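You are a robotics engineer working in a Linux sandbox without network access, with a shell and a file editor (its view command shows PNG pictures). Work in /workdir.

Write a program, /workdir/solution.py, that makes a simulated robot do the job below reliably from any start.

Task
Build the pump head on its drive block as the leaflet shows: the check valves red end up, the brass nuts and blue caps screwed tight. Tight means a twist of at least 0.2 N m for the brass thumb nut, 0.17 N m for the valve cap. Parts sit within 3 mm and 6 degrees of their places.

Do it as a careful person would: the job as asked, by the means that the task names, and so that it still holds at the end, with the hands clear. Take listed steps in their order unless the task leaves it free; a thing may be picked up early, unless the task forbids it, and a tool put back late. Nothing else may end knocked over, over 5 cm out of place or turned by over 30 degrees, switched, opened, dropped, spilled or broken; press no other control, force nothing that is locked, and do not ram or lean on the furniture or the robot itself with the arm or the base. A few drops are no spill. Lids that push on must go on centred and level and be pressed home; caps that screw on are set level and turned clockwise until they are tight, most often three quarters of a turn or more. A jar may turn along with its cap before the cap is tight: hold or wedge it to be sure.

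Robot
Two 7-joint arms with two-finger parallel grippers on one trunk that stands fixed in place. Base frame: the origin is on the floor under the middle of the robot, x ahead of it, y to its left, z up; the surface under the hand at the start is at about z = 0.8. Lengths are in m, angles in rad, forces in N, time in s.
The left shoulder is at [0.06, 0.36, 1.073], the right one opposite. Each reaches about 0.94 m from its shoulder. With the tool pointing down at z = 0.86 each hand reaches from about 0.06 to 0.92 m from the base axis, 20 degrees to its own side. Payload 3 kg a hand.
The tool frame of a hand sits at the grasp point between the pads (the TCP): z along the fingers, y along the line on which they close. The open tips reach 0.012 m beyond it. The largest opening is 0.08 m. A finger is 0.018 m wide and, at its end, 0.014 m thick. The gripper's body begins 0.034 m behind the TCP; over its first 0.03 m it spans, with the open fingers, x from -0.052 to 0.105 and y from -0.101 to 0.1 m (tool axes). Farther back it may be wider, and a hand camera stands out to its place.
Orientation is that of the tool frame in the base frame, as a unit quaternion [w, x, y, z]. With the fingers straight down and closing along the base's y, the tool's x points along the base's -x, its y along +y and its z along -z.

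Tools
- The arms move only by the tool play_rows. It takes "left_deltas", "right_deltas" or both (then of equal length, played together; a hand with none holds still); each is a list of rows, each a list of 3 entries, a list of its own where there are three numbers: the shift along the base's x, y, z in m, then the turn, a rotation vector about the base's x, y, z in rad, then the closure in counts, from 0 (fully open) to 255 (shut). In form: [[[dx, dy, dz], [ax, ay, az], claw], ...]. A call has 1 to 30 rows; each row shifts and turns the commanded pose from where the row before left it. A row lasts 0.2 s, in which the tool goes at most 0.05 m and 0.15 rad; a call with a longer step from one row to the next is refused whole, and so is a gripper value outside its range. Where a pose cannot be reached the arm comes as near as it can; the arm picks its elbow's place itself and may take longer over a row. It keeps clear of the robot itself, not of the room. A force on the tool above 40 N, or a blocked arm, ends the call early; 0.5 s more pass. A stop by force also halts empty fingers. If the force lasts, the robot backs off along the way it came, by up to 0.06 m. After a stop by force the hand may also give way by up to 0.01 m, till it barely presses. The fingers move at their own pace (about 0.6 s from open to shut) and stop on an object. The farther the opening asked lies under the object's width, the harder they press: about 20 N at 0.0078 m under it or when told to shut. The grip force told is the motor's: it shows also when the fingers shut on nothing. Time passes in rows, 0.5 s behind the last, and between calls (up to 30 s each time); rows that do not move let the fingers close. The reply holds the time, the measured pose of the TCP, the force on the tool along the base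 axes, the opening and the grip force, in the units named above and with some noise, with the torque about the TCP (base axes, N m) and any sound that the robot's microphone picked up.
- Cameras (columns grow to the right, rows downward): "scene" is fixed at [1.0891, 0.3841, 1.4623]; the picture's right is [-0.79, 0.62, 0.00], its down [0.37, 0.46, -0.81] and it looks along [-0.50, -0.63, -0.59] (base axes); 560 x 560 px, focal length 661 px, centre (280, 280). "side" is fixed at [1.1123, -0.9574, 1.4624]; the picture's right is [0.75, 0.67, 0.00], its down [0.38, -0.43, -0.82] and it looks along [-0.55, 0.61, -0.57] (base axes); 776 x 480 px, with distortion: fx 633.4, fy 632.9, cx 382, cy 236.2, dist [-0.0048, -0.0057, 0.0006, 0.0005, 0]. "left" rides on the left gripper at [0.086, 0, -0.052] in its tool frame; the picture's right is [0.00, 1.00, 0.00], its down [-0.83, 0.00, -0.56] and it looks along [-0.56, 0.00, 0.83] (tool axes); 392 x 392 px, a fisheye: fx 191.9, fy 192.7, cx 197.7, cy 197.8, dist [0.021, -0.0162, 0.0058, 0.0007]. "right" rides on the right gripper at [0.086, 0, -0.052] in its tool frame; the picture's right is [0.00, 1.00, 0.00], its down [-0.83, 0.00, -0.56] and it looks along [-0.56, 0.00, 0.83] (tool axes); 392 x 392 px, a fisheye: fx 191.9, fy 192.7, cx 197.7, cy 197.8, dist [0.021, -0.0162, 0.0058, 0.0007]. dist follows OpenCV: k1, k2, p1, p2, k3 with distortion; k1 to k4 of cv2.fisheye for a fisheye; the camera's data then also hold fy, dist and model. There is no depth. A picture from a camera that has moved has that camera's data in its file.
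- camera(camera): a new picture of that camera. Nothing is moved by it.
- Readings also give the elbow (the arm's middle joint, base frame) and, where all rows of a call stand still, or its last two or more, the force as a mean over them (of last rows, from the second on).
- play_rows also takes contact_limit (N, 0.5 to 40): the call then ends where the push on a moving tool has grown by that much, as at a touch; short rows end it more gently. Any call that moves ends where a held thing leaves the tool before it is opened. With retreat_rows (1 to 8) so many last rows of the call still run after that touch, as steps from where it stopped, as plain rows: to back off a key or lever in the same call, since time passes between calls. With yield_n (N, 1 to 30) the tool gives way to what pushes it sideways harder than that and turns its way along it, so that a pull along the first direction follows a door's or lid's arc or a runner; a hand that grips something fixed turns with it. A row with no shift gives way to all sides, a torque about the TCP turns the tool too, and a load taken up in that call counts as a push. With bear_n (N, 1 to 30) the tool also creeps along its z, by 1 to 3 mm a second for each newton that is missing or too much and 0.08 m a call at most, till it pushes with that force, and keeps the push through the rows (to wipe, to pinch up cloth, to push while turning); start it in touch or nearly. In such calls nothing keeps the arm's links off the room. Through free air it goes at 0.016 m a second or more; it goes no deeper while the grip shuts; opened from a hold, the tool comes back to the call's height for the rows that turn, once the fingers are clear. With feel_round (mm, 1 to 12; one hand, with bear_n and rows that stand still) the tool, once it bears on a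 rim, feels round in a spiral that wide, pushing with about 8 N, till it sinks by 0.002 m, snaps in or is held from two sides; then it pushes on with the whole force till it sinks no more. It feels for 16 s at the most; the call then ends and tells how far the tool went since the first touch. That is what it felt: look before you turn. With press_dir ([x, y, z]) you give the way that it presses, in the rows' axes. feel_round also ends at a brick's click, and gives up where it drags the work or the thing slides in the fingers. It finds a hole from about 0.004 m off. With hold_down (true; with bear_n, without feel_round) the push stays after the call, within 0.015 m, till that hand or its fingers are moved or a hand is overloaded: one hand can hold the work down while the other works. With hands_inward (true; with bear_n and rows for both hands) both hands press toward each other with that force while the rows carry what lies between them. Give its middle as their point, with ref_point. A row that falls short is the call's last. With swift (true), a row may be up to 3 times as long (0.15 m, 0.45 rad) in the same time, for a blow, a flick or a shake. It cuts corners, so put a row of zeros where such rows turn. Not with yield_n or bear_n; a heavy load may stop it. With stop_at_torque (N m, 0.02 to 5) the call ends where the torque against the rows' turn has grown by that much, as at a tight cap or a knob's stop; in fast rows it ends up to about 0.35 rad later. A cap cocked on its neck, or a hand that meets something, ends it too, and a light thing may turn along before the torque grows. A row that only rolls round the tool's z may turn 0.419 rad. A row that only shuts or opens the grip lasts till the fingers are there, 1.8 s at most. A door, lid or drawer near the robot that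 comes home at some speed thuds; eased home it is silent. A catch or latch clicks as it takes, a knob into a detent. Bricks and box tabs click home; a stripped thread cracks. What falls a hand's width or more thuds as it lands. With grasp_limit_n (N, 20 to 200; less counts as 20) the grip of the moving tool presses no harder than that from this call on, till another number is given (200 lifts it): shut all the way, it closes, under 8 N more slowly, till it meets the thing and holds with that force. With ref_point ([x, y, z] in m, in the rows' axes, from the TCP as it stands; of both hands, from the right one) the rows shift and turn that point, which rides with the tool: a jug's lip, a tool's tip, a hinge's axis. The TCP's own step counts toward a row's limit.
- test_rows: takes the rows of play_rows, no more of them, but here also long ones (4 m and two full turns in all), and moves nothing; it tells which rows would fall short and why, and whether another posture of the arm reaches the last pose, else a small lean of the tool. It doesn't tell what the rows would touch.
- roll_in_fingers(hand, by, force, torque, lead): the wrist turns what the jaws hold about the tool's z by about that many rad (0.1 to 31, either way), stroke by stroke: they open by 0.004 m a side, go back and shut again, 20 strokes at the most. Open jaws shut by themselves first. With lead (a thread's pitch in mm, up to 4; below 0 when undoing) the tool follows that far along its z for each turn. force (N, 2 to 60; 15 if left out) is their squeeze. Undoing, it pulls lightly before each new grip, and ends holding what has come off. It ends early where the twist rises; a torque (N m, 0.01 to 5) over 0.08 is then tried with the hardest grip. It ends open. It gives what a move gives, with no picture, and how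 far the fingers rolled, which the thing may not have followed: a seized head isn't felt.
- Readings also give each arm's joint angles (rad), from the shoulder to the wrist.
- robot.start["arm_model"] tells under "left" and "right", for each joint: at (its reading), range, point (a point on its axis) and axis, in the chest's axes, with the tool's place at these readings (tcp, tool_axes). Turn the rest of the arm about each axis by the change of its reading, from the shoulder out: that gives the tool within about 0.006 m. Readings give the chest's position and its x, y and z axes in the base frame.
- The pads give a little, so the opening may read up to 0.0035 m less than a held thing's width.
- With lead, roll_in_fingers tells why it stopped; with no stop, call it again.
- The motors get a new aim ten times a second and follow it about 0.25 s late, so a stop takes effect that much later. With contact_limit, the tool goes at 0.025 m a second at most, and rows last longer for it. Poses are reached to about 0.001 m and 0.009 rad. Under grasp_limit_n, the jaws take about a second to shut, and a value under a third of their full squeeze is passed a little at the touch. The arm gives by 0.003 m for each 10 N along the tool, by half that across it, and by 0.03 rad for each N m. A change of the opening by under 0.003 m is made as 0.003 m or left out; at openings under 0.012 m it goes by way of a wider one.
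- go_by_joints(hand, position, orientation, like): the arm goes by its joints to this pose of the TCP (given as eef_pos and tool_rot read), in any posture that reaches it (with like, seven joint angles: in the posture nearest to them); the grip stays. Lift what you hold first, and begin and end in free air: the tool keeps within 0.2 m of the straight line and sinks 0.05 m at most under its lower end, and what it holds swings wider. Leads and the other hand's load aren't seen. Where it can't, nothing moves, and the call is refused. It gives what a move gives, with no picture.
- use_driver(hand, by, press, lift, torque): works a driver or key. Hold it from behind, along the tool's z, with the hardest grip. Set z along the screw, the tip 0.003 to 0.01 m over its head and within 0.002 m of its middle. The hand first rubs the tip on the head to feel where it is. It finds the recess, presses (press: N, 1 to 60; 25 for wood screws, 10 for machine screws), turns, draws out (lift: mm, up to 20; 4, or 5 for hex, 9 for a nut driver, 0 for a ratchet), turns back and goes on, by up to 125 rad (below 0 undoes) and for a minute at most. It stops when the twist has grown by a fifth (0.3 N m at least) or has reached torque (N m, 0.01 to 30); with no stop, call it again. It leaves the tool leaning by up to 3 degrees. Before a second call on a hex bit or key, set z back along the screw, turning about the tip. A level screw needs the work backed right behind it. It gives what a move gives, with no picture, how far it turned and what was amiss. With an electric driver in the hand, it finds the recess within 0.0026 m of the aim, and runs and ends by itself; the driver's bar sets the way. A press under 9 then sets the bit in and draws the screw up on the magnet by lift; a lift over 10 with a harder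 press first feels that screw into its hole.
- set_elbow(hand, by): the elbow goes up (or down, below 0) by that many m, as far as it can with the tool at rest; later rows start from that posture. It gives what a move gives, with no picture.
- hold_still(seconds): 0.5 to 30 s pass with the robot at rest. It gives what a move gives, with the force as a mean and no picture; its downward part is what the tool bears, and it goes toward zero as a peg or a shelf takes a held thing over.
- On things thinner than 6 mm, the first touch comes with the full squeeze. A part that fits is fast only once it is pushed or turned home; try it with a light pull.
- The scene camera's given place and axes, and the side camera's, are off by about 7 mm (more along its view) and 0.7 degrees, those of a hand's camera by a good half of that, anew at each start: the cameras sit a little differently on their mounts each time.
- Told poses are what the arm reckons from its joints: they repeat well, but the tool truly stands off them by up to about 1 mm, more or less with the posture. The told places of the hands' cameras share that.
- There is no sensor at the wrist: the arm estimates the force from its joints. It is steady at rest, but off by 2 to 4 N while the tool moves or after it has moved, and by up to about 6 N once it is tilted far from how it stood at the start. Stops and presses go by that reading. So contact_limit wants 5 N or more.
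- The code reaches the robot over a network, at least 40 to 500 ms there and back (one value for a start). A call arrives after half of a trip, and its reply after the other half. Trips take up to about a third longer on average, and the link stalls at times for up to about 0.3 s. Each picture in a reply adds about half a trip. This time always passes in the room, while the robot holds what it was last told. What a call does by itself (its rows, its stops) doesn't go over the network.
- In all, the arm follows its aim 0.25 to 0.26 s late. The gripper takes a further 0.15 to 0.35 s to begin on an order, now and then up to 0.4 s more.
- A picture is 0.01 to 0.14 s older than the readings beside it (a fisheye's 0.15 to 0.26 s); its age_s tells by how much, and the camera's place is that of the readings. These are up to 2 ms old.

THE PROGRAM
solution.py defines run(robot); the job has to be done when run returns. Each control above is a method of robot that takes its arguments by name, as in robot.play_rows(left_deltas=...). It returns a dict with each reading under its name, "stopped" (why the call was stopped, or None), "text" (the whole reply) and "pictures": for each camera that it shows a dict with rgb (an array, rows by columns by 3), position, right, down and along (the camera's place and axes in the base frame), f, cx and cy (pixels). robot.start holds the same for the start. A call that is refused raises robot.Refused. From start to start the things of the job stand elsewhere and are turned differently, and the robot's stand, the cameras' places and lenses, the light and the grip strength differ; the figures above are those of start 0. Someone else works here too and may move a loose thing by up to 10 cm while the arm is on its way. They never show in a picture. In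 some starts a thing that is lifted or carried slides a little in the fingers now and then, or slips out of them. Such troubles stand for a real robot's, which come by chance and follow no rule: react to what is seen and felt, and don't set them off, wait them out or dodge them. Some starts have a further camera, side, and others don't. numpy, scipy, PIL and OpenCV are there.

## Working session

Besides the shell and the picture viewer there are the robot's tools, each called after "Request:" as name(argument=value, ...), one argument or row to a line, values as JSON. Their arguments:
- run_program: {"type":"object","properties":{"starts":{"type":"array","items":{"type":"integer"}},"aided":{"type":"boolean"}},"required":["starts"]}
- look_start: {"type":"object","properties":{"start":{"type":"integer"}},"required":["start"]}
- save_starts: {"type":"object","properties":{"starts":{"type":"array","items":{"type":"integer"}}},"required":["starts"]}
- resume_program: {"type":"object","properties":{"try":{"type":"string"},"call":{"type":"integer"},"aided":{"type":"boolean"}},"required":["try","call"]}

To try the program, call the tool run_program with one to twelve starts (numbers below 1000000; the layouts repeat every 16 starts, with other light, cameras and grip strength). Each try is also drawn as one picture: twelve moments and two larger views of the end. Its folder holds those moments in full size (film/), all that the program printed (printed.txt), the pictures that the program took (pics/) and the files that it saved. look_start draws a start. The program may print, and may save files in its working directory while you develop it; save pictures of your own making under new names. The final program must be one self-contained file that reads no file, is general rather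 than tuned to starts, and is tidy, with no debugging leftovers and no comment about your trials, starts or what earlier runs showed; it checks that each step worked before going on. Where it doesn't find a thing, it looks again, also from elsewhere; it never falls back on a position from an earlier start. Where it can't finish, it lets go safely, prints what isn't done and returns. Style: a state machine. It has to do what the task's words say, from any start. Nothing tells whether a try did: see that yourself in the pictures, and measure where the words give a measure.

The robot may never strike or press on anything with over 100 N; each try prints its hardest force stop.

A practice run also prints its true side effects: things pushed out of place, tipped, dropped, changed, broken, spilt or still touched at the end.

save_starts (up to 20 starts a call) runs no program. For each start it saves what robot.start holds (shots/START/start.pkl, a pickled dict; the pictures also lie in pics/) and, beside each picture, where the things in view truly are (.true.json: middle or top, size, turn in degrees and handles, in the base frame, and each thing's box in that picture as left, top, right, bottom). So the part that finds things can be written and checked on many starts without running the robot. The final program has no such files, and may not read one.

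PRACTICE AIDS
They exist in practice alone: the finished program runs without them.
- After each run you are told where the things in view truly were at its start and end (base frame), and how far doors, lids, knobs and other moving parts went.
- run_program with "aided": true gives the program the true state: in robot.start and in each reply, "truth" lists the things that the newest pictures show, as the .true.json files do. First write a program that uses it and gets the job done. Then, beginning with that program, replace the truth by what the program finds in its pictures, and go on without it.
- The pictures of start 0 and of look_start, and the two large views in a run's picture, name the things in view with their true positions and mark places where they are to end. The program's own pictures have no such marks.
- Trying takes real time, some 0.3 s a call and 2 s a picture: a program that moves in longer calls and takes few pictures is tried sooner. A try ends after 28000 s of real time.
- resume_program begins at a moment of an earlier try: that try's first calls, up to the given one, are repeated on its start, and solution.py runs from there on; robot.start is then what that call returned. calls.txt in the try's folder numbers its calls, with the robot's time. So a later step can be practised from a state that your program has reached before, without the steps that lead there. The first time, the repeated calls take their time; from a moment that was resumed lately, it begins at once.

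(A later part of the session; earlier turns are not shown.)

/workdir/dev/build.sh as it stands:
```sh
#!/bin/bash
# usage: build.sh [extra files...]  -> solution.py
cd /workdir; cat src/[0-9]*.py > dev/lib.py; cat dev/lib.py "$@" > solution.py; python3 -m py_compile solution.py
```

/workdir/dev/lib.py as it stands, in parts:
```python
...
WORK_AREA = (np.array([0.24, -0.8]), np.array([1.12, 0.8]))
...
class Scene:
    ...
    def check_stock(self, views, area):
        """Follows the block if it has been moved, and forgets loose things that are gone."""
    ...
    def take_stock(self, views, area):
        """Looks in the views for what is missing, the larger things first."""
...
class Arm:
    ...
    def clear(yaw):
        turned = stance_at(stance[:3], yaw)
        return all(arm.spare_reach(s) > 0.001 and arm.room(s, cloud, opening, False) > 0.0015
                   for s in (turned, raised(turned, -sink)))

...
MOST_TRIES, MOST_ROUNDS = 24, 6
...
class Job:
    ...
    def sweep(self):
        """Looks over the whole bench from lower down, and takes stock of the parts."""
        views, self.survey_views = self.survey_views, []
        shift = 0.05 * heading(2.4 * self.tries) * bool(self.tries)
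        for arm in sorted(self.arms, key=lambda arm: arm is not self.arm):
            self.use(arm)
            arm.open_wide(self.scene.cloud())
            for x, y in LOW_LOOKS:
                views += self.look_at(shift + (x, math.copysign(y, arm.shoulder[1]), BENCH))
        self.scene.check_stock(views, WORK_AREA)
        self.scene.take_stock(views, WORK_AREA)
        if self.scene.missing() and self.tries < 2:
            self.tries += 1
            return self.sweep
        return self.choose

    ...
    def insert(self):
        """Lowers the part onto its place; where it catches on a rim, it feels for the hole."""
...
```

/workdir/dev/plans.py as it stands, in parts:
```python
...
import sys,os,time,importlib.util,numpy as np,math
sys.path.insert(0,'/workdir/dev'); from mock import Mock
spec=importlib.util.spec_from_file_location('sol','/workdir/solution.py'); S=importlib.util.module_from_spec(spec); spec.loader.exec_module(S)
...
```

```bash
cd /workdir && export OMP_NUM_THREADS=1 && cat > /tmp/e.py <<'EOF'
import sys; sys.path.insert(0,'/workdir/dev'); from ed import *
sub(J,'''        self.scene.check_stock(views, WORK_AREA)
        self.scene.take_stock(views, WORK_AREA)
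''','''        if self.tries > MOST_TRIES / 2:
            self.scene.illusions.clear()
        self.scene.check_stock(views, WORK_AREA)
        self.scene.take_stock(views, WORK_AREA)
''')
EOF
python3 /tmp/e.py && dev/build.sh dev/rec.py && (timeout 500 python3 dev/plans.py 0 1 2 3 4 5 6 7 > /tmp/b1.txt 2>&1 & timeout 500 python3 dev/plans.py 8 9 10 11 12 13 14 15 > /tmp/b2.txt 2>&1; wait); cat /tmp/b1.txt /tmp/b2.txt; cat dev/blind.py; timeout 300 python3 dev/blind.py 0 13 | tail -20
```

```text
0 0s 
1 25s seal(0.90,0.04,r0.90) 12s l l0.70->(0.72,0.02); LEAFLET for seal(0.93,-0.23,r0.88) 11s [ 0.47 -0.21  0.92  0.61 -0.95 -1.03]; seal(0.93,-0.23,r0.88) r l0.48->(0.82,-0.30); cap(0.90,0.14,r0.87) l l0.48->(0.74,0.00); BACK [ 0.41 -0.61  0.92  0.63 -0.95 -1.03]
2 7s LEAFLET for plate(0.94,-0.44,r0.89) 3s [ 0.46 -0.28  0.92  0.61 -0.95 -1.03]; **plate(0.94,-0.44,r0.89) 4s drag; BACK [ 0.4  -0.68  0.92  0.63 -0.95 -1.03]
3 7s LEAFLET for plate(0.93,-0.28,r0.88) 5s [ 0.46 -0.17  0.92  0.63 -0.95 -1.03]; plate(0.93,-0.28,r0.88) r l0.48->(0.80,-0.36); seal(0.89,-0.02,r0.89) r l0.58->(0.72,0.00); seal(0.73,0.18,r0.69) l l0.00->(0.70,0.06); nut(0.86,-0.19,r0.82) r l-0.20->(0.80,-0.18); valve(0.85,0.06,r0.84) l l-0.20->(0.74,0.00); capillary(0.67,0.14,r0.65) r l0.00->(0.68,0.08); BACK [ 0.41 -0.57  0.92  0.63 -0.95 -1.03]
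4 2s seal(0.74,0.09,r0.74) direct l0.20; nut(0.83,-0.18,r0.79) r l-0.20->(0.80,-0.18); cap(0.45,-0.23,r0.41) r l0.20->(0.44,-0.18)
5 3s seal(0.77,0.21,r0.72) l l0.00->(0.56,0.22); nut(0.77,-0.01,r0.80) r l-0.20->(0.72,0.02); valve(0.73,0.12,r0.71) l l0.00->(0.72,0.02); cap(0.82,-0.07,r0.82) r l0.35->(0.78,-0.10); capillary(0.85,0.06,r0.85) 2s l l0.35->(0.56,0.06)
6 3s piston(0.78,-0.05,r0.78) direct l-0.20; piston(0.78,-0.10,r0.77) r l0.00->(0.64,-0.14); seal(0.86,-0.19,r0.82) r l-0.20->(0.62,-0.16); valve(0.63,-0.27,r0.58) r l0.00->(0.58,-0.20); cap(0.82,0.05,r0.82) l l0.20->(0.60,0.02)
7 22s LEAFLET for valve(0.91,-0.09,r0.89) 21s [ 0.47 -0.32  0.92  0.63 -0.95 -1.03]; valve(0.91,-0.09,r0.89) r l0.58->(0.76,-0.10); BACK [ 0.42 -0.72  0.92  0.63 -0.95 -1.03]
8 6s seal(0.80,-0.10,r0.78) direct l0.20; nut(0.84,-0.02,r0.85) l l0.48->(0.76,-0.04); valve(0.69,0.15,r0.67) direct l-0.20; cap(0.78,0.07,r0.78) l l0.00->(0.72,0.02); capillary(0.67,0.23,r0.62) 3s l l0.00->(0.66,0.12)
9 25s plate(0.59,-0.46,r0.54) r l0.00 ROLL-0.12->(0.74,-0.44); seal(0.85,0.14,r0.82) l l-0.20->(0.74,-0.02); nut(0.56,-0.21,r0.52) r l0.20->(0.58,-0.18); LEAFLET for nut(0.92,-0.18,r0.88) 22s [ 0.46 -0.23  0.92  0.63 -0.95 -1.03]; nut(0.92,-0.18,r0.88) r l-0.53->(0.82,-0.28); valve(0.87,0.02,r0.88) r l0.70->(0.76,-0.04); BACK [ 0.41 -0.63  0.92  0.63 -0.95 -1.03]
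10 1s cap(0.86,-0.25,r0.81) r l-0.20->(0.82,-0.32); capillary(0.51,-0.17,r0.49) direct l0.20
11 3s seal(0.79,-0.04,r0.80) direct l0.20; seal(0.68,0.20,r0.64) l l0.00->(0.52,0.24); head(0.83,-0.11,r0.81) r l0.35->(0.80,-0.16); valve(0.74,0.03,r0.76) direct l0.20; capillary(0.88,-0.04,r0.88) 2s l l0.48->(0.76,-0.04)
12 51s plate(0.88,-0.43,r0.83) r l-0.20->(0.82,-0.44); seal(0.76,0.06,r0.76) l l0.00->(0.72,0.02); valve(0.81,-0.10,r0.79) direct l-0.20; LEAFLET for cap(0.93,-0.30,r0.88) 48s [ 0.46 -0.21  0.89 -2.49  0.95  1.03]; cap(0.87,-0.13,r0.84) r l-0.20->(0.80,-0.16); cap(0.93,-0.30,r0.88) r l0.48->(0.82,-0.30); capillary(0.55,0.06,r0.57) r l0.00->(0.52,0.06); BACK [ 0.41 -0.61  0.89 -2.51  0.95  1.03]
13 4s seal(0.74,0.27,r0.69) l l0.00->(0.68,0.08); cap(0.79,-0.05,r0.79) r l-0.20->(0.76,-0.04); cap(0.86,0.17,r0.83) l l-0.20->(0.70,0.06); capillary(0.68,0.26,r0.63) 3s l l0.00->(0.66,0.12)
14 11s nut(0.55,-0.38,r0.49) r l0.35->(0.58,-0.38); valve(0.86,-0.12,r0.84) 8s r l0.48->(0.80,-0.18); valve(0.72,0.14,r0.70) l l0.00->(0.68,0.08); cap(0.83,-0.26,r0.78) r l0.20->(0.82,-0.26); cap(0.82,-0.08,r0.81) r l0.35->(0.78,-0.10)
15 26s seal(0.49,-0.22,r0.45) direct l-0.20; seal(0.80,0.08,r0.79) l l0.00->(0.72,0.02); LEAFLET for nut(0.90,-0.53,r0.86) 23s [ 0.45 -0.28  0.92  0.65 -0.95 -1.03]; nut(0.90,-0.53,r0.86) r l0.35->(0.80,-0.52); valve(0.74,0.10,r0.72) direct l-0.20; cap(0.88,-0.18,r0.84) r l-0.20->(0.80,-0.18); cap(0.92,-0.06,r0.91) r l0.80->(0.78,-0.10); BACK [ 0.41 -0.68  0.92  0.63 -0.95 -1.03]
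"""mock run of the motion logic: vision always agrees"""
import sys,os,time,io,contextlib,importlib.util,numpy as np
sys.path.insert(0,'/workdir/dev'); from mock import Mock
os.makedirs('/tmp/mock',exist_ok=True); os.chdir('/tmp/mock')
spec=importlib.util.spec_from_file_location('sol','/workdir/solution.py'); S=importlib.util.module_from_spec(spec); spec.loader.exec_module(S)
S.fit=lambda *a,**k:None; S.support=S.rating=lambda *a,**k:1.0; S.Job.check_hold=lambda s,v:s.arm.hold; S.save_rec=lambda:None
S.Scene.measure=lambda *a,**k:True; S.Scene.calibrate=lambda *a,**k:True; S.Scene.take_stock=S.Scene.check_stock=lambda *a,**k:None
S.find_leaflet=lambda v,a:S.JOB[0].scene.leaflet
S.note=lambda k,*a: S.log('  ',k,*a) if k=='sector' else None
for n in map(int,sys.argv[1:]):
    m=Mock(n); m.job=lambda:S.JOB[0]; t=time.time(); out=io.StringIO()
    def landmarks(s,views):
        s.things=S.true_things([m.start['truth']])
        if not s.all_of(S.LEAFLET): s.things.append(S.Thing(S.LEAFLET,S.upright(.974,.408,.8,-1.57)))
    S.Scene.find_landmarks=landmarks
    with contextlib.redirect_stdout(out):
        try: S.run(m)
        except TimeoutError: print('TIMEOUT')
    L=out.getvalue().splitlines()
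    print(n,'calls',m.calls,'sim',round(m.r['time_s']),'cpu',round(time.time()-t,1),'pics',len(S.REC),'setdowns',sum('SET_DOWN' in l for l in S.LOG),'sectors',[round(float(l.split()[3])-float(l.split()[2]),1) for l in S.LOG if 'sector' in l])
    for l in L[:7]: print('    ',l[:170],flush=True)
    open(f'/tmp/mock/log{n}.txt','w').write('\n'.join(S.LOG))
    S.REC.clear(); S.CALLS.clear(); S.LOG.clear()
0 calls 845 sim 1131 cpu 6.4 pics 239 setdowns 0 sectors [3.0, 3.0, 3.0, 3.0, 3.0, 3.0, 3.0, 3.0]
     845 all parts are fitted
13 calls 925 sim 1258 cpu 11.3 pics 259 setdowns 4 sectors [3.0, 3.0, 3.0, 3.0, 3.0, 3.0, 3.0, 3.0]
     925 all parts are fitted
```

```bash
cd /workdir && export OMP_NUM_THREADS=1 && dev/build.sh dev/rec.py && cp solution.py /tmp/sol_bench.py && sed -i "s#spec_from_file_location('sol','/workdir/solution.py')#spec_from_file_location('sol',os.environ.get('SOL','/workdir/solution.py'))#" dev/plans.py && (SOL=/tmp/sol_bench.py nohup timeout 3000 python3 dev/bench.py 2000 300 > /tmp/bench3.txt 2>&1 &) ; dev/build.sh dev/rec.py dev/dropper.py
```

```text
(no output)
```

Request:
run_program(
  starts=[32,33,35,36,37,38,40,42,43,45,46,47],
  aided=true,
)

```text
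start 32: the program ran to its end; ended at 484 s after 335 calls; force stops 0; side effects: none; picture: runs/028_start32/film.png
truly, at the start (base frame, m): pump drive block middle [0.619, -0.279, 0.852], turned 94.0 degrees; wash plate middle [0.785, -0.438, 0.809], turned -46.0 degrees; pump head middle [0.604, -0.436, 0.821], turned 10.0 degrees; piston middle [0.595, -0.059, 0.839], turned 89.0 degrees; piston seal middle [0.702, 0.066, 0.804], turned -74.0 degrees; check valve middle [0.745, -0.029, 0.812], turned -171.0 degrees; piston middle [0.595, -0.014, 0.839], turned 89.0 degrees; piston seal middle [0.447, -0.086, 0.804], turned -173.0 degrees; check valve middle [0.464, 0.067, 0.812], turned -112.0 degrees; link capillary middle [0.48, -0.117, 0.823], turned -107.0 degrees; brass thumb nut middle [0.68, -0.01, 0.808], turned -44.0 degrees; valve cap middle [0.731, -0.246, 0.813], turned -17.0 degrees; brass thumb nut middle [0.52, -0.225, 0.808], turned -12.0 degrees; valve cap middle [0.803, -0.079, 0.813], turned -148.0 degrees; leaflet middle [0.395, -0.581, 0.933], turned 86.0 degrees; piston holder middle [0.596, 0.016, 0.81], turned 89.0 degrees
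truly, at the end (base frame, m): pump drive block middle [0.619, -0.279, 0.852], turned 94.0 degrees; wash plate middle [0.785, -0.438, 0.809], turned -46.0 degrees; pump head middle [0.604, -0.436, 0.821], turned 10.0 degrees; piston middle [0.499, 0.22, 0.833], turned 174.0 degrees; piston seal middle [0.702, 0.066, 0.804], turned -74.0 degrees; check valve middle [0.745, -0.029, 0.812], turned -171.0 degrees; piston middle [0.6, -0.116, 0.807], turned 3.0 degrees; piston seal middle [0.447, -0.086, 0.804], turned -173.0 degrees; check valve middle [0.464, 0.067, 0.812], turned -112.0 degrees; link capillary middle [0.48, -0.117, 0.823], turned -107.0 degrees; brass thumb nut middle [0.68, -0.01, 0.808], turned -44.0 degrees; valve cap middle [0.731, -0.246, 0.813], turned -17.0 degrees; brass thumb nut middle [0.52, -0.225, 0.808], turned -12.0 degrees; valve cap middle [0.803, -0.079, 0.813], turned -148.0 degrees; check valve holder middle [0.651, -0.085, 0.807], turned 92.0 degrees; piston holder middle [0.596, 0.016, 0.81], turned 89.0 degrees
97 carry: the piston has left the fingers
155 set_down: the right arm has no clear way
155 set_down: the right arm has no clear way
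166 VERDICT piston ok 147s tries 5 <true [-0.2 -0.9 -0. ] z0.8 yaw174 tilt0>
184 carry: the piston has left the fingers
221 set_down: the right arm has no clear way
221 recover: there is no room to put the piston down
221 recover: there is no room to put the piston down
221 recover: there is no room to put the piston down
221 recover: there is no room to put the piston down
221 recover: there is no room to put the piston down
221 recover: there is no room to put the piston down
221 recover: there is no room to put the piston down
221 recover: there is no room to put the piston down
221 recover: there is no room to put the piston down
221 recover: there is no room to put the piston down
221 recover: there is no room to put the piston down
221 recover: there is no room to put the piston down
221 recover: there is no room to put the piston down
221 recover: there is no room to put the piston down
221 recover: there is no room to put the piston down
221 recover: there is no room to put the piston down
221 recover: there is no room to put the piston down
221 recover: there is no room to put the piston down
221 recover: there is no room to put the piston down
221 recover: there is no room to put the piston down
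221 recover: there is no room to put the piston down
221 recover: there is no room to put the piston down
221 recover: there is no room to put the piston down
224 finish: the right arm has no clear way
224 not done: a piston is not fitted
224 not done: a wash plate is not fitted
224 not done: a piston seal is not fitted
224 not done: a pump head is not fitted
224 not done: a brass thumb nut is not fitted
224 not done: a check valve is not fitted
224 not done: a valve cap is not fitted
224 not done: a link capillary is not fitted

start 33: the program ran to its end; ended at 2338 s after 1870 calls; force stops 0; side effects: none; picture: runs/028_start33/film.png
truly, at the start (base frame, m): pump drive block middle [0.665, -0.298, 0.852], turned -67.0 degrees; wash plate middle [0.819, -0.367, 0.809], turned 91.0 degrees; pump head middle [0.612, -0.525, 0.821], turned 67.0 degrees; piston middle [0.535, -0.092, 0.839], turned 124.0 degrees; piston seal middle [0.899, 0.036, 0.804], turned 69.0 degrees; check valve middle [0.827, -0.142, 0.812], turned 143.0 degrees; piston middle [0.51, -0.055, 0.839], turned 124.0 degrees; piston seal middle [0.927, -0.228, 0.804], turned 151.0 degrees; check valve middle [0.547, 0.198, 0.812], turned 43.0 degrees; link capillary middle [0.673, 0.132, 0.823], turned -164.0 degrees; brass thumb nut middle [0.727, -0.111, 0.808], turned 102.0 degrees; valve cap middle [0.902, 0.141, 0.813], turned -106.0 degrees; brass thumb nut middle [0.61, -0.036, 0.808], turned 127.0 degrees; valve cap middle [0.834, -0.22, 0.813], turned 128.0 degrees; leaflet middle [0.434, -0.412, 0.933], turned 89.0 degrees; check valve holder middle [0.7, 0.01, 0.807], turned 90.0 degrees
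truly, at the end (base frame, m): 
106 carry: the piston has left the fingers
174 VERDICT piston ok 129s tries 3 <true [-1.3  0.6 -0. ] z0.8 yaw110 tilt0>
192 carry: the piston has left the fingers
229 the piston has slid in the fingers
263 VERDICT piston ok 138s tries 3 <true [-0.9  0.8 -0. ] z0.8 yaw-64 tilt0>
281 carry: the wash plate has left the fingers
542 pick: the wash plate is not between the fingers
695 approach: the right arm did not get through (out of reach)
702 approach: the right arm has no clear way
706 VERDICT wash plate FAILED 801s tries 12 <true [-1.6 -0.6 -0. ] z0.8 yaw-146 tilt90>
748 carry: the piston seal has left the fingers
778 VERDICT piston seal ok 60s tries 2 
795 carry: the pump head has left the fingers
822 VERDICT pump head ok 47s tries 1 
851 carry: the brass thumb nut has left the fingers
924 VERDICT brass thumb nut ok 131s tries 3 
942 carry: the check valve has left the fingers
1009 VERDICT check valve ok 114s tries 3 
1047 carry: the valve cap has left the fingers
1059 no valve cap is known
1131 VERDICT valve cap ok 163s tries 6 
1150 carry: the link capillary has left the fingers
1202 the link capillary is not where it was
1254 VERDICT link capillary ok 208s tries 4 
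1256 all parts are fitted

start 35: the program ran to its end; ended at 3211 s after 2109 calls; force stops 0; side effects: none; picture: runs/028_start35/film.png
truly, at the start (base frame, m): pump drive block middle [0.653, -0.193, 0.852], turned 108.0 degrees; wash plate middle [0.933, -0.281, 0.809], turned 15.0 degrees; pump head middle [0.628, -0.478, 0.821], turned 53.0 degrees; piston middle [0.574, -0.013, 0.839], turned 81.0 degrees; piston seal middle [0.726, 0.185, 0.804], turned 38.0 degrees; check valve middle [0.788, -0.029, 0.812], turned 64.0 degrees; piston middle [0.581, 0.032, 0.839], turned 81.0 degrees; piston seal middle [0.886, -0.021, 0.804], turned 0.0 degrees; check valve middle [0.847, 0.064, 0.812], turned -137.0 degrees; link capillary middle [0.672, 0.141, 0.823], turned 5.0 degrees; brass thumb nut middle [0.862, -0.19, 0.808], turned -14.0 degrees; valve cap middle [0.777, -0.104, 0.813], turned -104.0 degrees; brass thumb nut middle [0.477, -0.126, 0.808], turned -159.0 degrees; valve cap middle [0.796, -0.263, 0.813], turned 73.0 degrees; leaflet middle [0.428, -0.369, 0.933], turned 90.0 degrees; piston holder middle [0.586, 0.061, 0.81], turned 81.0 degrees
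truly, at the end (base frame, m): 
99 carry: the piston has left the fingers
158 set_down: the piston has left the fingers
205 VERDICT piston ok 255s tries 4 <true [-0.4 -0.8 -0. ] z0.8 yaw61 tilt0>
222 carry: the piston has left the fingers
275 VERDICT piston ok 130s tries 2 <true [-0.2 -0.6 -0. ] z0.8 yaw-22 tilt0>
340 carry: the wash plate has left the fingers
368 VERDICT wash plate ok 73s tries 3 <true [-0.1  0.2  0. ] z0.8 yaw74 tilt180>
405 carry: the piston seal has left the fingers
434 VERDICT piston seal ok 66s tries 2 
447 pick: the pump head has left the fingers
485 carry: the pump head has left the fingers
536 the pump head is not where it was
562 VERDICT pump head ok 177s tries 4 
578 carry: the brass thumb nut has left the fingers
631 the brass thumb nut is not where it was
658 VERDICT brass thumb nut ok 180s tries 3 
674 carry: the check valve has left the fingers
730 pick: the check valve is not between the fingers
754 pick: the check valve is not between the fingers
824 VERDICT check valve ok 295s tries 6 
851 carry: the valve cap has left the fingers
891 carry: the valve cap has left the fingers
949 the valve cap is not where it was
1007 the valve cap is not where it was
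1065 the valve cap is not where it was
1123 the valve cap is not where it was
1177 the valve cap is not where it was
1246 the valve cap is not where it was
1302 the valve cap is not where it was
1357 the valve cap is not where it was
1415 the valve cap is not where it was
1425 VERDICT valve cap FAILED 1409s tries 12 
1466 carry: the link capillary has left the fingers
1519 VERDICT link capillary ok 124s tries 3 
1541 all parts are fitted

start 36: the program ran to its end; ended at 419 s after 241 calls; force stops 0; side effects: none; picture: runs/028_start36/film.png
truly, at the start (base frame, m): pump drive block middle [0.555, -0.261, 0.852], turned -91.0 degrees; wash plate middle [0.821, -0.315, 0.809], turned -161.0 degrees; pump head middle [0.654, -0.557, 0.821], turned 23.0 degrees; piston middle [0.559, -0.075, 0.839], turned 86.0 degrees; piston seal middle [0.465, -0.174, 0.804], turned -35.0 degrees; check valve middle [0.668, -0.202, 0.812], turned 37.0 degrees; piston middle [0.562, -0.03, 0.839], turned 86.0 degrees; piston seal middle [0.744, 0.087, 0.804], turned -83.0 degrees; check valve middle [0.504, 0.053, 0.812], turned 88.0 degrees; link capillary middle [0.663, 0.11, 0.823], turned -92.0 degrees; brass thumb nut middle [0.754, -0.141, 0.808], turned 75.0 degrees; valve cap middle [0.449, -0.233, 0.813], turned 165.0 degrees; brass thumb nut middle [0.832, -0.184, 0.808], turned 8.0 degrees; valve cap middle [0.475, -0.037, 0.813], turned -94.0 degrees; piston holder middle [0.564, 0.0, 0.81], turned 86.0 degrees; leaflet middle [0.381, -0.512, 0.933], turned 90.0 degrees
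truly, at the end (base frame, m): pump drive block middle [0.555, -0.261, 0.852], turned -91.0 degrees; wash plate middle [0.821, -0.315, 0.809], turned -161.0 degrees; pump head middle [0.654, -0.557, 0.821], turned 23.0 degrees; piston middle [0.721, -0.079, 0.807], turned 124.0 degrees; piston seal middle [0.465, -0.174, 0.804], turned -35.0 degrees; check valve middle [0.668, -0.202, 0.812], turned 37.0 degrees; piston middle [0.562, -0.03, 0.839], turned 86.0 degrees; piston seal middle [0.744, 0.087, 0.804], turned -83.0 degrees; check valve middle [0.504, 0.053, 0.812], turned 88.0 degrees; link capillary middle [0.663, 0.11, 0.823], turned -92.0 degrees; brass thumb nut middle [0.754, -0.141, 0.808], turned 75.0 degrees; valve cap middle [0.449, -0.233, 0.813], turned 165.0 degrees; brass thumb nut middle [0.832, -0.184, 0.808], turned 8.0 degrees; valve cap middle [0.475, -0.037, 0.813], turned -94.0 degrees; leaflet middle [0.347, -0.508, 0.933], turned 93.0 degrees
100 carry: the piston has left the fingers
161 set_down: the right arm did not get through (stopped in row 23 (right hand): the arm was blocked; the commanded pose is now the measured one)
162 set_down: the right arm did not get through (stopped in row 7 (right hand): the arm was blocked (upper arm on something outside); the commanded pose is now the measured one)
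163 set_down: the right arm did not get through (stopped in row 4 (right hand): the arm was blocked (upper arm on something outside); the commanded pose is now the measured one)
163 recover: there is no room to put the piston down
163 recover: there is no room to put the piston down
163 recover: there is no room to put the piston down
163 recover: there is no room to put the piston down
163 recover: there is no room to put the piston down
163 recover: there is no room to put the piston down
163 recover: there is no room to put the piston down
163 recover: there is no room to put the piston down
163 recover: there is no room to put the piston down
163 recover: there is no room to put the piston down
163 recover: there is no room to put the piston down
163 recover: there is no room to put the piston down
163 recover: there is no room to put the piston down
163 recover: there is no room to put the piston down
163 recover: there is no room to put the piston down
163 recover: there is no room to put the piston down
163 recover: there is no room to put the piston down
163 recover: there is no room to put the piston down
163 recover: there is no room to put the piston down
163 recover: there is no room to put the piston down
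171 not done: a piston is not fitted
171 not done: a piston is not fitted
171 not done: a wash plate is not fitted
171 not done: a piston seal is not fitted
171 not done: a pump head is not fitted
171 not done: a brass thumb nut is not fitted
171 not done: a check valve is not fitted
171 not done: a valve cap is not fitted
171 not done: a link capillary is not fitted

start 37: the program ran to its end; ended at 4269 s after 2737 calls; force stops 23, the hardest at 94 N; side effects: none; picture: runs/028_start37/film.png
truly, at the start (base frame, m): pump drive block middle [0.67, -0.13, 0.852], turned 90.0 degrees; wash plate middle [0.809, -0.452, 0.809], turned 177.0 degrees; pump head middle [0.608, -0.397, 0.821], turned 108.0 degrees; piston middle [0.646, 0.03, 0.839], turned 91.0 degrees; piston seal middle [0.553, 0.08, 0.804], turned 142.0 degrees; check valve middle [0.772, -0.092, 0.812], turned 150.0 degrees; piston middle [0.645, 0.075, 0.839], turned 91.0 degrees; piston seal middle [0.768, 0.209, 0.804], turned 153.0 degrees; check valve middle [0.728, 0.122, 0.812], turned -152.0 degrees; link capillary middle [0.853, 0.061, 0.823], turned 72.0 degrees; brass thumb nut middle [0.553, -0.113, 0.808], turned -176.0 degrees; valve cap middle [0.787, -0.153, 0.813], turned -4.0 degrees; brass thumb nut middle [0.774, -0.004, 0.808], turned -145.0 degrees; valve cap middle [0.825, -0.072, 0.813], turned -9.0 degrees; leaflet middle [0.433, -0.417, 0.933], turned 94.0 degrees; piston holder middle [0.645, 0.105, 0.81], turned 91.0 degrees
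truly, at the end (base frame, m): 
dings are from after the stop); the commanded pose is now the measured one)
1444 return_leaflet: the right arm did not get through (stopped in row 5 (right hand): the force on the tool passed its limit at 86 N (the readings are from after the stop); the commanded pose is now the measured one)
1484 return_leaflet: the right arm did not get through (stopped in row 5 (right hand): the force on the tool passed its limit at 79 N (the readings are from after the stop); the commanded pose is now the measured one)
1531 return_leaflet: the right arm did not get through (stopped in row 5 (right hand): the force on the tool passed its limit at 92 N (the readings are from after the stop); the commanded pose is now the measured one)
1569 return_leaflet: the right arm did not get through (stopped in row 5 (right hand): the force on the tool passed its limit at 80 N (the readings are from after the stop); the commanded pose is now the measured one)
1610 return_leaflet: the right arm did not get through (stopped in row 5 (right hand): the force on the tool passed its limit at 86 N (the readings are from after the stop); the commanded pose is now the measured one)
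1653 return_leaflet: the right arm did not get through (stopped in row 5 (right hand): the force on the tool passed its limit at 86 N (the readings are from after the stop); the commanded pose is now the measured one)
1691 return_leaflet: the right arm did not get through (stopped in row 5 (right hand): the force on the tool passed its limit at 87 N (the readings are from after the stop); the commanded pose is now the measured one)
1739 return_leaflet: the right arm did not get through (stopped in row 4 (right hand): the force on the tool passed its limit at 58 N (the readings are from after the stop); the commanded pose is now the measured one)
1778 return_leaflet: the right arm did not get through (stopped in row 4 (right hand): the force on the tool passed its limit at 53 N (the readings are from after the stop); the commanded pose is now the measured one)
1821 return_leaflet: the right arm did not get through (stopped in row 5 (right hand): the force on the tool passed its limit at 86 N (the readings are from after the stop); the commanded pose is now the measured one)
1864 return_leaflet: the right arm did not get through (stopped in row 5 (right hand): the force on the tool passed its limit at 91 N (the readings are from after the stop); the commanded pose is now the measured one)
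1866 all parts are fitted

start 38: the program ran to its end; ended at 1845 s after 1342 calls; force stops 0; side effects: none; picture: runs/028_start38/film.png
truly, at the start (base frame, m): pump drive block middle [0.724, 0.131, 0.852], turned -90.0 degrees; wash plate middle [0.763, 0.415, 0.809], turned 8.0 degrees; pump head middle [0.596, 0.345, 0.821], turned -115.0 degrees; piston middle [0.779, -0.049, 0.839], turned -90.0 degrees; piston seal middle [0.565, -0.164, 0.804], turned -60.0 degrees; check valve middle [0.58, 0.094, 0.812], turned 138.0 degrees; piston middle [0.779, -0.094, 0.839], turned -90.0 degrees; piston seal middle [0.859, -0.193, 0.804], turned -153.0 degrees; check valve middle [0.633, -0.269, 0.812], turned -57.0 degrees; link capillary middle [0.531, -0.091, 0.823], turned 158.0 degrees; brass thumb nut middle [0.448, 0.083, 0.808], turned 107.0 degrees; valve cap middle [0.816, 0.046, 0.813], turned 86.0 degrees; brass thumb nut middle [0.513, 0.136, 0.808], turned 174.0 degrees; valve cap middle [0.531, 0.046, 0.813], turned 118.0 degrees; check valve holder middle [0.7, -0.06, 0.807], turned -90.0 degrees; piston holder middle [0.779, -0.124, 0.81], turned -90.0 degrees
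truly, at the end (base frame, m): 
101 carry: the piston has left the fingers
175 VERDICT piston ok 162s tries 3 <true [-0.8 -0.1 -0. ] z0.8 yaw-158 tilt0>
218 carry: the piston has left the fingers
269 VERDICT piston ok 102s tries 3 <true [-1.3  0.5 -0. ] z0.8 yaw-104 tilt0>
288 carry: the wash plate has left the fingers
316 VERDICT wash plate ok 47s tries 1 <true [-0.3 -0.6  0. ] z0.8 yaw-156 tilt0>
334 carry: the piston seal has left the fingers
402 the piston seal is not where it was
432 VERDICT piston seal ok 181s tries 4 
449 carry: the pump head has left the fingers
461 no pump head is known
519 set_down: the pump head has left the fingers
547 VERDICT pump head ok 176s tries 5 
555 the brass thumb nut is not where it was
601 carry: the brass thumb nut has left the fingers
627 VERDICT brass thumb nut ok 48s tries 2 
643 carry: the check valve has left the fingers
713 VERDICT check valve ok 124s tries 3 
729 carry: the valve cap has left the fingers
782 VERDICT valve cap ok 100s tries 2 
800 carry: the link capillary has left the fingers
812 no link capillary is known
846 no link capillary is known
879 no link capillary is known
917 no link capillary is known
958 VERDICT link capillary FAILED 349s tries 13 
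960 all parts are fitted

start 40: the program ran to its end; ended at 2744 s after 2248 calls; force stops 0; side effects: none; picture: runs/028_start40/film.png
truly, at the start (base frame, m): pump drive block middle [0.586, -0.167, 0.852], turned 53.0 degrees; wash plate middle [0.643, -0.487, 0.809], turned -42.0 degrees; pump head middle [0.816, -0.226, 0.821], turned 123.0 degrees; piston middle [0.588, 0.044, 0.839], turned 93.0 degrees; piston seal middle [0.592, -0.022, 0.804], turned 15.0 degrees; check valve middle [0.69, 0.146, 0.812], turned -27.0 degrees; piston middle [0.586, 0.089, 0.839], turned 93.0 degrees; piston seal middle [0.801, -0.102, 0.804], turned 163.0 degrees; check valve middle [0.459, 0.141, 0.812], turned 156.0 degrees; link capillary middle [0.67, 0.226, 0.823], turned -52.0 degrees; brass thumb nut middle [0.76, -0.039, 0.808], turned -146.0 degrees; valve cap middle [0.718, -0.103, 0.813], turned -85.0 degrees; brass thumb nut middle [0.84, -0.024, 0.808], turned -119.0 degrees; valve cap middle [0.782, 0.074, 0.813], turned 51.0 degrees; piston holder middle [0.584, 0.119, 0.81], turned 93.0 degrees; leaflet middle [0.365, -0.398, 0.933], turned 89.0 degrees
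truly, at the end (base frame, m): pump drive block middle [0.586, -0.168, 0.852], turned 53.0 degrees; wash plate middle [0.617, -0.364, 0.809], turned 17.0 degrees; pump head middle [0.586, -0.168, 0.871], turned 52.0 degrees; piston middle [0.82, -0.482, 0.833], turned 1.0 degrees; piston seal middle [0.52, -0.02, 0.804], turned 28.0 degrees; check valve middle [0.52, 0.241, 0.812], turned -40.0 degrees; piston middle [0.46, 0.279, 0.833], turned 43.0 degrees; piston seal middle [0.801, -0.102, 0.804], turned 163.0 degrees; check valve middle [0.459, 0.141, 0.812], turned 156.0 degrees; link capillary middle [0.636, 0.049, 0.814], turned -98.0 degrees; brass thumb nut middle [0.578, -0.563, 0.808], turned -18.0 degrees; valve cap middle [0.467, -0.082, 0.813], turned -102.0 degrees; brass thumb nut middle [0.84, -0.024, 0.808], turned -119.0 degrees; valve cap middle [0.782, 0.074, 0.813], turned 51.0 degrees; leaflet middle [0.365, -0.398, 0.933], turned 89.0 degrees
98 carry: the piston has left the fingers
149 VERDICT piston ok 101s tries 2 <true [-0.6 -0.  -0. ] z0.8 yaw1 tilt0>
166 pick: the piston is not in the fingers
187 carry: the piston has left the fingers
229 set_down: the piston has left the fingers
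253 the piston is not where it was
262 no piston is known
342 VERDICT piston ok 346s tries 9 <true [-0.   0.3 -0. ] z0.8 yaw43 tilt0>
358 carry: the wash plate has left the fingers
387 VERDICT wash plate ok 54s tries 1 <true [-0.  -0.1  0. ] z0.8 yaw17 tilt0>
404 carry: the piston seal has left the fingers
455 VERDICT piston seal ok 95s tries 2 <true [-0.2 -0.5 -0.4] z0.8 yaw28 tilt0>
472 carry: the pump head has left the fingers
531 the pump head is not where it was
586 the pump head is not where it was
639 the pump head is not where it was
695 the pump head is not where it was
751 the pump head is not where it was
804 the pump head is not where it was
862 the pump head is not where it was
918 the pump head is not where it was
956 the pump head has slid in the fingers
976 the pump head is not where it was
1032 the pump head is not where it was
1079 the pump head has slid in the fingers
1098 the pump head is not where it was
1108 VERDICT pump head FAILED 1070s tries 13 <true [ -0.   -0.5 -18. ] z0.85 yaw52 tilt0>
1126 carry: the brass thumb nut has left the fingers
1138 no brass thumb nut is known
1210 VERDICT brass thumb nut ok 160s tries 5 <true [-0.4 -0.8 -0.5] z0.8 yaw-18 tilt0>
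1224 pick: the check valve is not between the fingers
1253 carry: the check valve has left the fingers
1305 VERDICT check valve ok 105s tries 3 <true [-0.4 -0.5  0. ] z0.8 yaw-40 tilt0>
1333 carry: the valve cap has left the fingers
1409 VERDICT valve cap ok 143s tries 3 <true [ 0.3 -0.2 -0. ] z0.8 yaw-102 tilt0>
1450 carry: the link capillary has left the fingers
1480 the link capillary is not where it was
1497 the link capillary is not where it was
1513 the link capillary is not where it was
1529 the link capillary is not where it was
1545 the link capillary is not where it was
1561 the link capillary is not where it was
1577 the link capillary is not where it was
1594 the link capillary is not where it was
1610 the link capillary is not where it was
1626 the link capillary is not where it was
1636 VERDICT link capillary FAILED 265s tries 12 <true [ 0.7  0.4 -7.5] z0.798 yaw-98 tilt90>
1638 all parts are fitted

start 42: the program ran to its end; ended at 2408 s after 1732 calls; force stops 0; side effects: none; picture: runs/028_start42/film.png
truly, at the start (base frame, m): pump drive block middle [0.688, -0.203, 0.852], turned 176.0 degrees; wash plate middle [0.795, -0.474, 0.809], turned -56.0 degrees; pump head middle [0.667, -0.465, 0.821], turned 71.0 degrees; piston middle [0.574, -0.071, 0.839], turned 98.0 degrees; piston seal middle [0.731, -0.008, 0.804], turned -143.0 degrees; check valve middle [0.473, -0.09, 0.812], turned 159.0 degrees; piston middle [0.568, -0.027, 0.839], turned 98.0 degrees; piston seal middle [0.529, -0.124, 0.804], turned -25.0 degrees; check valve middle [0.489, 0.029, 0.812], turned 10.0 degrees; link capillary middle [0.507, -0.17, 0.823], turned 11.0 degrees; brass thumb nut middle [0.574, -0.476, 0.808], turned 58.0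 degrees; valve cap middle [0.865, -0.252, 0.813], turned 99.0 degrees; brass thumb nut middle [0.744, -0.083, 0.808], turned -174.0 degrees; valve cap middle [0.716, -0.325, 0.813], turned -119.0 degrees; leaflet middle [0.38, -0.423, 0.933], turned 93.0 degrees; piston holder middle [0.563, 0.003, 0.81], turned 98.0 degrees
truly, at the end (base frame, m): pump drive block middle [0.689, -0.204, 0.852], turned 175.0 degrees; wash plate middle [0.783, -0.35, 0.809], turned 173.0 degrees; pump head middle [0.448, 0.296, 0.821], turned -132.0 degrees; piston middle [0.604, -0.136, 0.816], turned 20.0 degrees; piston seal middle [0.734, -0.003, 0.804], turned -140.0 degrees; check valve middle [0.558, 0.22, 0.812], turned 179.0 degrees; piston middle [0.442, 0.18, 0.833], turned 112.0 degrees; piston seal middle [0.72, 0.003, 0.804], turned 103.0 degrees; check valve middle [0.489, 0.029, 0.812], turned 10.0 degrees; link capillary middle [0.437, 0.102, 0.823], turned 124.0 degrees; brass thumb nut middle [0.527, -0.241, 0.808], turned -22.0 degrees; valve cap middle [0.868, -0.253, 0.813], turned 100.0 degrees; brass thumb nut middle [0.756, -0.21, 0.904], turned -67.0 degrees; valve cap middle [0.7, 0.061, 0.813], turned -97.0 degrees; leaflet middle [0.38, -0.423, 0.933], turned 93.0 degrees
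97 carry: the piston has left the fingers
118 the piston is not where it was
139 the piston is not where it was
159 the piston is not where it was
177 the piston is not where it was
197 the piston is not where it was
207 no piston is known
241 no piston is known
274 VERDICT piston FAILED 387s tries 12 <true [  7.9 -49.   -0. ] z0.806 yaw98 tilt0>
293 carry: the piston has left the fingers
361 VERDICT piston ok 136s tries 3 <true [-0.6  0.4 -0. ] z0.8 yaw112 tilt0>
379 carry: the wash plate has left the fingers
406 VERDICT wash plate ok 64s tries 1 <true [0.2 0.6 0. ] z0.8 yaw173 tilt180>
424 carry: the piston seal has left the fingers
455 VERDICT piston seal ok 71s tries 1 <true [-0.2 -0.2 -0.4] z0.8 yaw103 tilt180>
474 carry: the pump head has left the fingers
526 the pump head is not where it was
555 VERDICT pump head ok 158s tries 3 <true [-0.2 -0.1 -0. ] z0.8 yaw-132 tilt0>
570 carry: the brass thumb nut has left the fingers
609 carry: the brass thumb nut has left the fingers
644 pick: the brass thumb nut is not between the fingers
670 pick: the brass thumb nut is not between the fingers
696 pick: the brass thumb nut is not between the fingers
930 carry: the check valve has left the fingers
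990 set_down: the check valve has left the fingers
1061 VERDICT check valve ok 241s tries 5 <true [-0.5 -0.5  0. ] z0.8 yaw179 tilt0>
1086 carry: the valve cap has left the fingers
1160 VERDICT valve cap ok 144s tries 3 <true [-0.   0.6 -0. ] z0.8 yaw-97 tilt180>
1202 carry: the link capillary has left the fingers
1243 set_down: the link capillary has left the fingers
1293 VERDICT link capillary ok 195s tries 4 <true [-0.2 -0.1 -0.4] z0.8 yaw124 tilt0>
1295 all parts are fitted

start 43: the program ran to its end; ended at 4231 s after 2595 calls; force stops 8, the hardest at 114 N; side effects: pump nut1 on the floor; picture: runs/028_start43/film.png
truly, at the start (base frame, m): pump drive block middle [0.544, -0.11, 0.852], turned 4.0 degrees; wash plate middle [0.803, -0.198, 0.809], turned 156.0 degrees; pump head middle [0.834, -0.11, 0.821], turned -179.0 degrees; piston middle [0.62, 0.033, 0.839], turned 97.0 degrees; piston seal middle [0.684, 0.203, 0.804], turned 6.0 degrees; check valve middle [0.73, -0.102, 0.812], turned -147.0 degrees; piston middle [0.615, 0.078, 0.839], turned 97.0 degrees; piston seal middle [0.793, -0.04, 0.804], turned 47.0 degrees; check valve middle [0.741, 0.033, 0.812], turned 110.0 degrees; link capillary middle [0.877, -0.037, 0.823], turned -42.0 degrees; brass thumb nut middle [0.641, -0.228, 0.808], turned 105.0 degrees; valve cap middle [0.69, -0.113, 0.813], turned -33.0 degrees; brass thumb nut middle [0.67, -0.341, 0.808], turned 17.0 degrees; valve cap middle [0.482, 0.104, 0.813], turned -8.0 degrees; leaflet middle [0.421, -0.414, 0.933], turned 89.0 degrees; piston holder middle [0.611, 0.108, 0.81], turned 97.0 degrees
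truly, at the end (base frame, m): pump drive block middle [0.544, -0.11, 0.852], turned 4.0 degrees; wash plate middle [0.684, -0.163, 0.809], turned -162.0 degrees; pump head middle [0.726, -0.037, 0.82], turned 20.0 degrees; piston middle [0.82, -0.362, 0.833], turned -9.0 degrees; piston seal middle [0.684, 0.203, 0.804], turned 6.0 degrees; check valve middle [0.851, -0.171, 0.805], turned 164.0 degrees; piston middle [0.44, 0.018, 0.833], turned 133.0 degrees; piston seal middle [0.89, -0.074, 0.804], turned 103.0 degrees; check valve middle [0.799, -0.562, 0.812], turned -155.0 degrees; link capillary middle [0.68, -0.599, 0.823], turned -136.0 degrees; brass thumb nut middle [0.641, -0.228, 0.808], turned 105.0 degrees; valve cap middle [0.439, 0.301, 0.813], turned -14.0 degrees; brass thumb nut middle [1.37, -0.325, 0.013], turned 1.0 degrees; valve cap middle [0.482, 0.104, 0.813], turned -8.0 degrees; leaflet middle [0.437, -0.546, 0.933], turned 87.0 degrees
 no brass thumb nut is known
933 no brass thumb nut is known
971 no brass thumb nut is known
1009 VERDICT brass thumb nut FAILED 389s tries 13 <true [ 14.   18.3 -99.5] z0.8 yaw105 tilt0>
1039 carry: the check valve has left the fingers
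1070 pick: the check valve is not between the fingers
1110 the check valve is not where it was
1157 VERDICT check valve ok 264s tries 5 <true [ 0.2 -1.2  0. ] z0.8 yaw-155 tilt0>
1182 carry: the valve cap has left the fingers
1253 VERDICT valve cap ok 153s tries 3 <true [ 0.7 -0.5 -0. ] z0.8 yaw-14 tilt0>
1292 carry: the link capillary has left the fingers
1349 the link capillary is not where it was
1418 VERDICT link capillary ok 272s tries 6 <true [ 0.4 -0.3 -0.4] z0.8 yaw-136 tilt0>
1421 return_leaflet: the right arm did not get through (stopped in row 3 (right hand): the force on the tool passed its limit at 114 N (the readings are from after the stop); the commanded pose is now the measured one)
1497 return_leaflet: the right arm did not get through (stopped in row 4 (right hand): the force on the tool passed its limit at 104 N (the readings are from after the stop); the commanded pose is now the measured one)
1539 return_leaflet: the right arm did not get through (stopped in row 5 (right hand): the force on the tool passed its limit at 90 N (the readings are from after the stop); the commanded pose is now the measured one)
1577 return_leaflet: the right arm did not get through (stopped in row 5 (right hand): the force on the tool passed its limit at 106 N (the readings are from after the stop); the commanded pose is now the measured one)
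1624 return_leaflet: the right arm did not get through (stopped in row 5 (right hand): the force on the tool passed its limit at 93 N (the readings are from after the stop); the commanded pose is now the measured one)
1664 return_leaflet: the right arm did not get through (stopped in row 5 (right hand): the force on the tool passed its limit at 93 N (the readings are from after the stop); the commanded pose is now the measured one)
1702 return_leaflet: the right arm did not get through (stopped in row 5 (right hand): the force on the tool passed its limit at 88 N (the readings are from after the stop); the commanded pose is now the measured one)
1751 return_leaflet: the right arm did not get through (stopped in row 5 (right hand): the force on the tool passed its limit at 93 N (the readings are from after the stop); the commanded pose is now the measured one)
1810 all parts are fitted

start 45: the program ran to its end; ended at 2053 s after 1581 calls; force stops 0; side effects: none; picture: runs/028_start45/film.png
truly, at the start (base frame, m): pump drive block middle [0.601, -0.089, 0.852], turned 142.0 degrees; wash plate middle [0.705, -0.243, 0.809], turned 9.0 degrees; pump head middle [0.675, -0.368, 0.821], turned 90.0 degrees; piston middle [0.587, 0.089, 0.839], turned 94.0 degrees; piston seal middle [0.74, 0.267, 0.804], turned 23.0 degrees; check valve middle [0.534, 0.172, 0.812], turned 151.0 degrees; piston middle [0.584, 0.134, 0.839], turned 94.0 degrees; piston seal middle [0.499, 0.197, 0.804], turned 176.0 degrees; check valve middle [0.437, 0.163, 0.812], turned 50.0 degrees; link capillary middle [0.683, 0.256, 0.823], turned -51.0 degrees; brass thumb nut middle [0.505, -0.381, 0.808], turned 52.0 degrees; valve cap middle [0.791,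 -0.048, 0.813], turned 158.0 degrees; brass thumb nut middle [0.552, -0.33, 0.808], turned 2.0 degrees; valve cap middle [0.865, 0.169, 0.813], turned 152.0 degrees; leaflet middle [0.365, -0.315, 0.933], turned 90.0 degrees; piston holder middle [0.582, 0.164, 0.81], turned 94.0 degrees
truly, at the end (base frame, m): pump drive block middle [0.601, -0.089, 0.852], turned 142.0 degrees; wash plate middle [0.641, -0.272, 0.809], turned 5.0 degrees; pump head middle [0.82, -0.24, 0.821], turned 101.0 degrees; piston middle [0.441, 0.3, 0.833], turned 41.0 degrees; piston seal middle [0.74, 0.267, 0.804], turned 23.0 degrees; check valve middle [0.74, 0.001, 0.812], turned 143.0 degrees; piston middle [0.819, -0.46, 0.833], turned -62.0 degrees; piston seal middle [0.466, 0.234, 0.804], turned -145.0 degrees; check valve middle [0.437, 0.163, 0.812], turned 50.0 degrees; link capillary middle [0.737, -0.382, 0.823], turned -73.0 degrees; brass thumb nut middle [0.505, -0.381, 0.808], turned 52.0 degrees; valve cap middle [0.429, 0.041, 0.813], turned 132.0 degrees; brass thumb nut middle [0.52, -0.32, 0.808], turned -44.0 degrees; valve cap middle [0.865, 0.169, 0.813], turned 152.0 degrees; leaflet middle [0.371, -0.324, 0.933], turned 90.0 degrees
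101 carry: the piston has left the fingers
132 the piston is not where it was
171 set_down: the piston has left the fingers
245 VERDICT piston ok 294s tries 5 <true [ 0.4  0.7 -0. ] z0.8 yaw41 tilt0>
261 carry: the piston has left the fingers
321 pick: the piston has left the fingers
376 VERDICT piston ok 230s tries 4 <true [-0.7 -0.6 -0. ] z0.8 yaw-62 tilt0>
392 carry: the wash plate has left the fingers
421 VERDICT wash plate ok 55s tries 1 <true [0.2 0.5 0. ] z0.8 yaw5 tilt0>
437 carry: the piston seal has left the fingers
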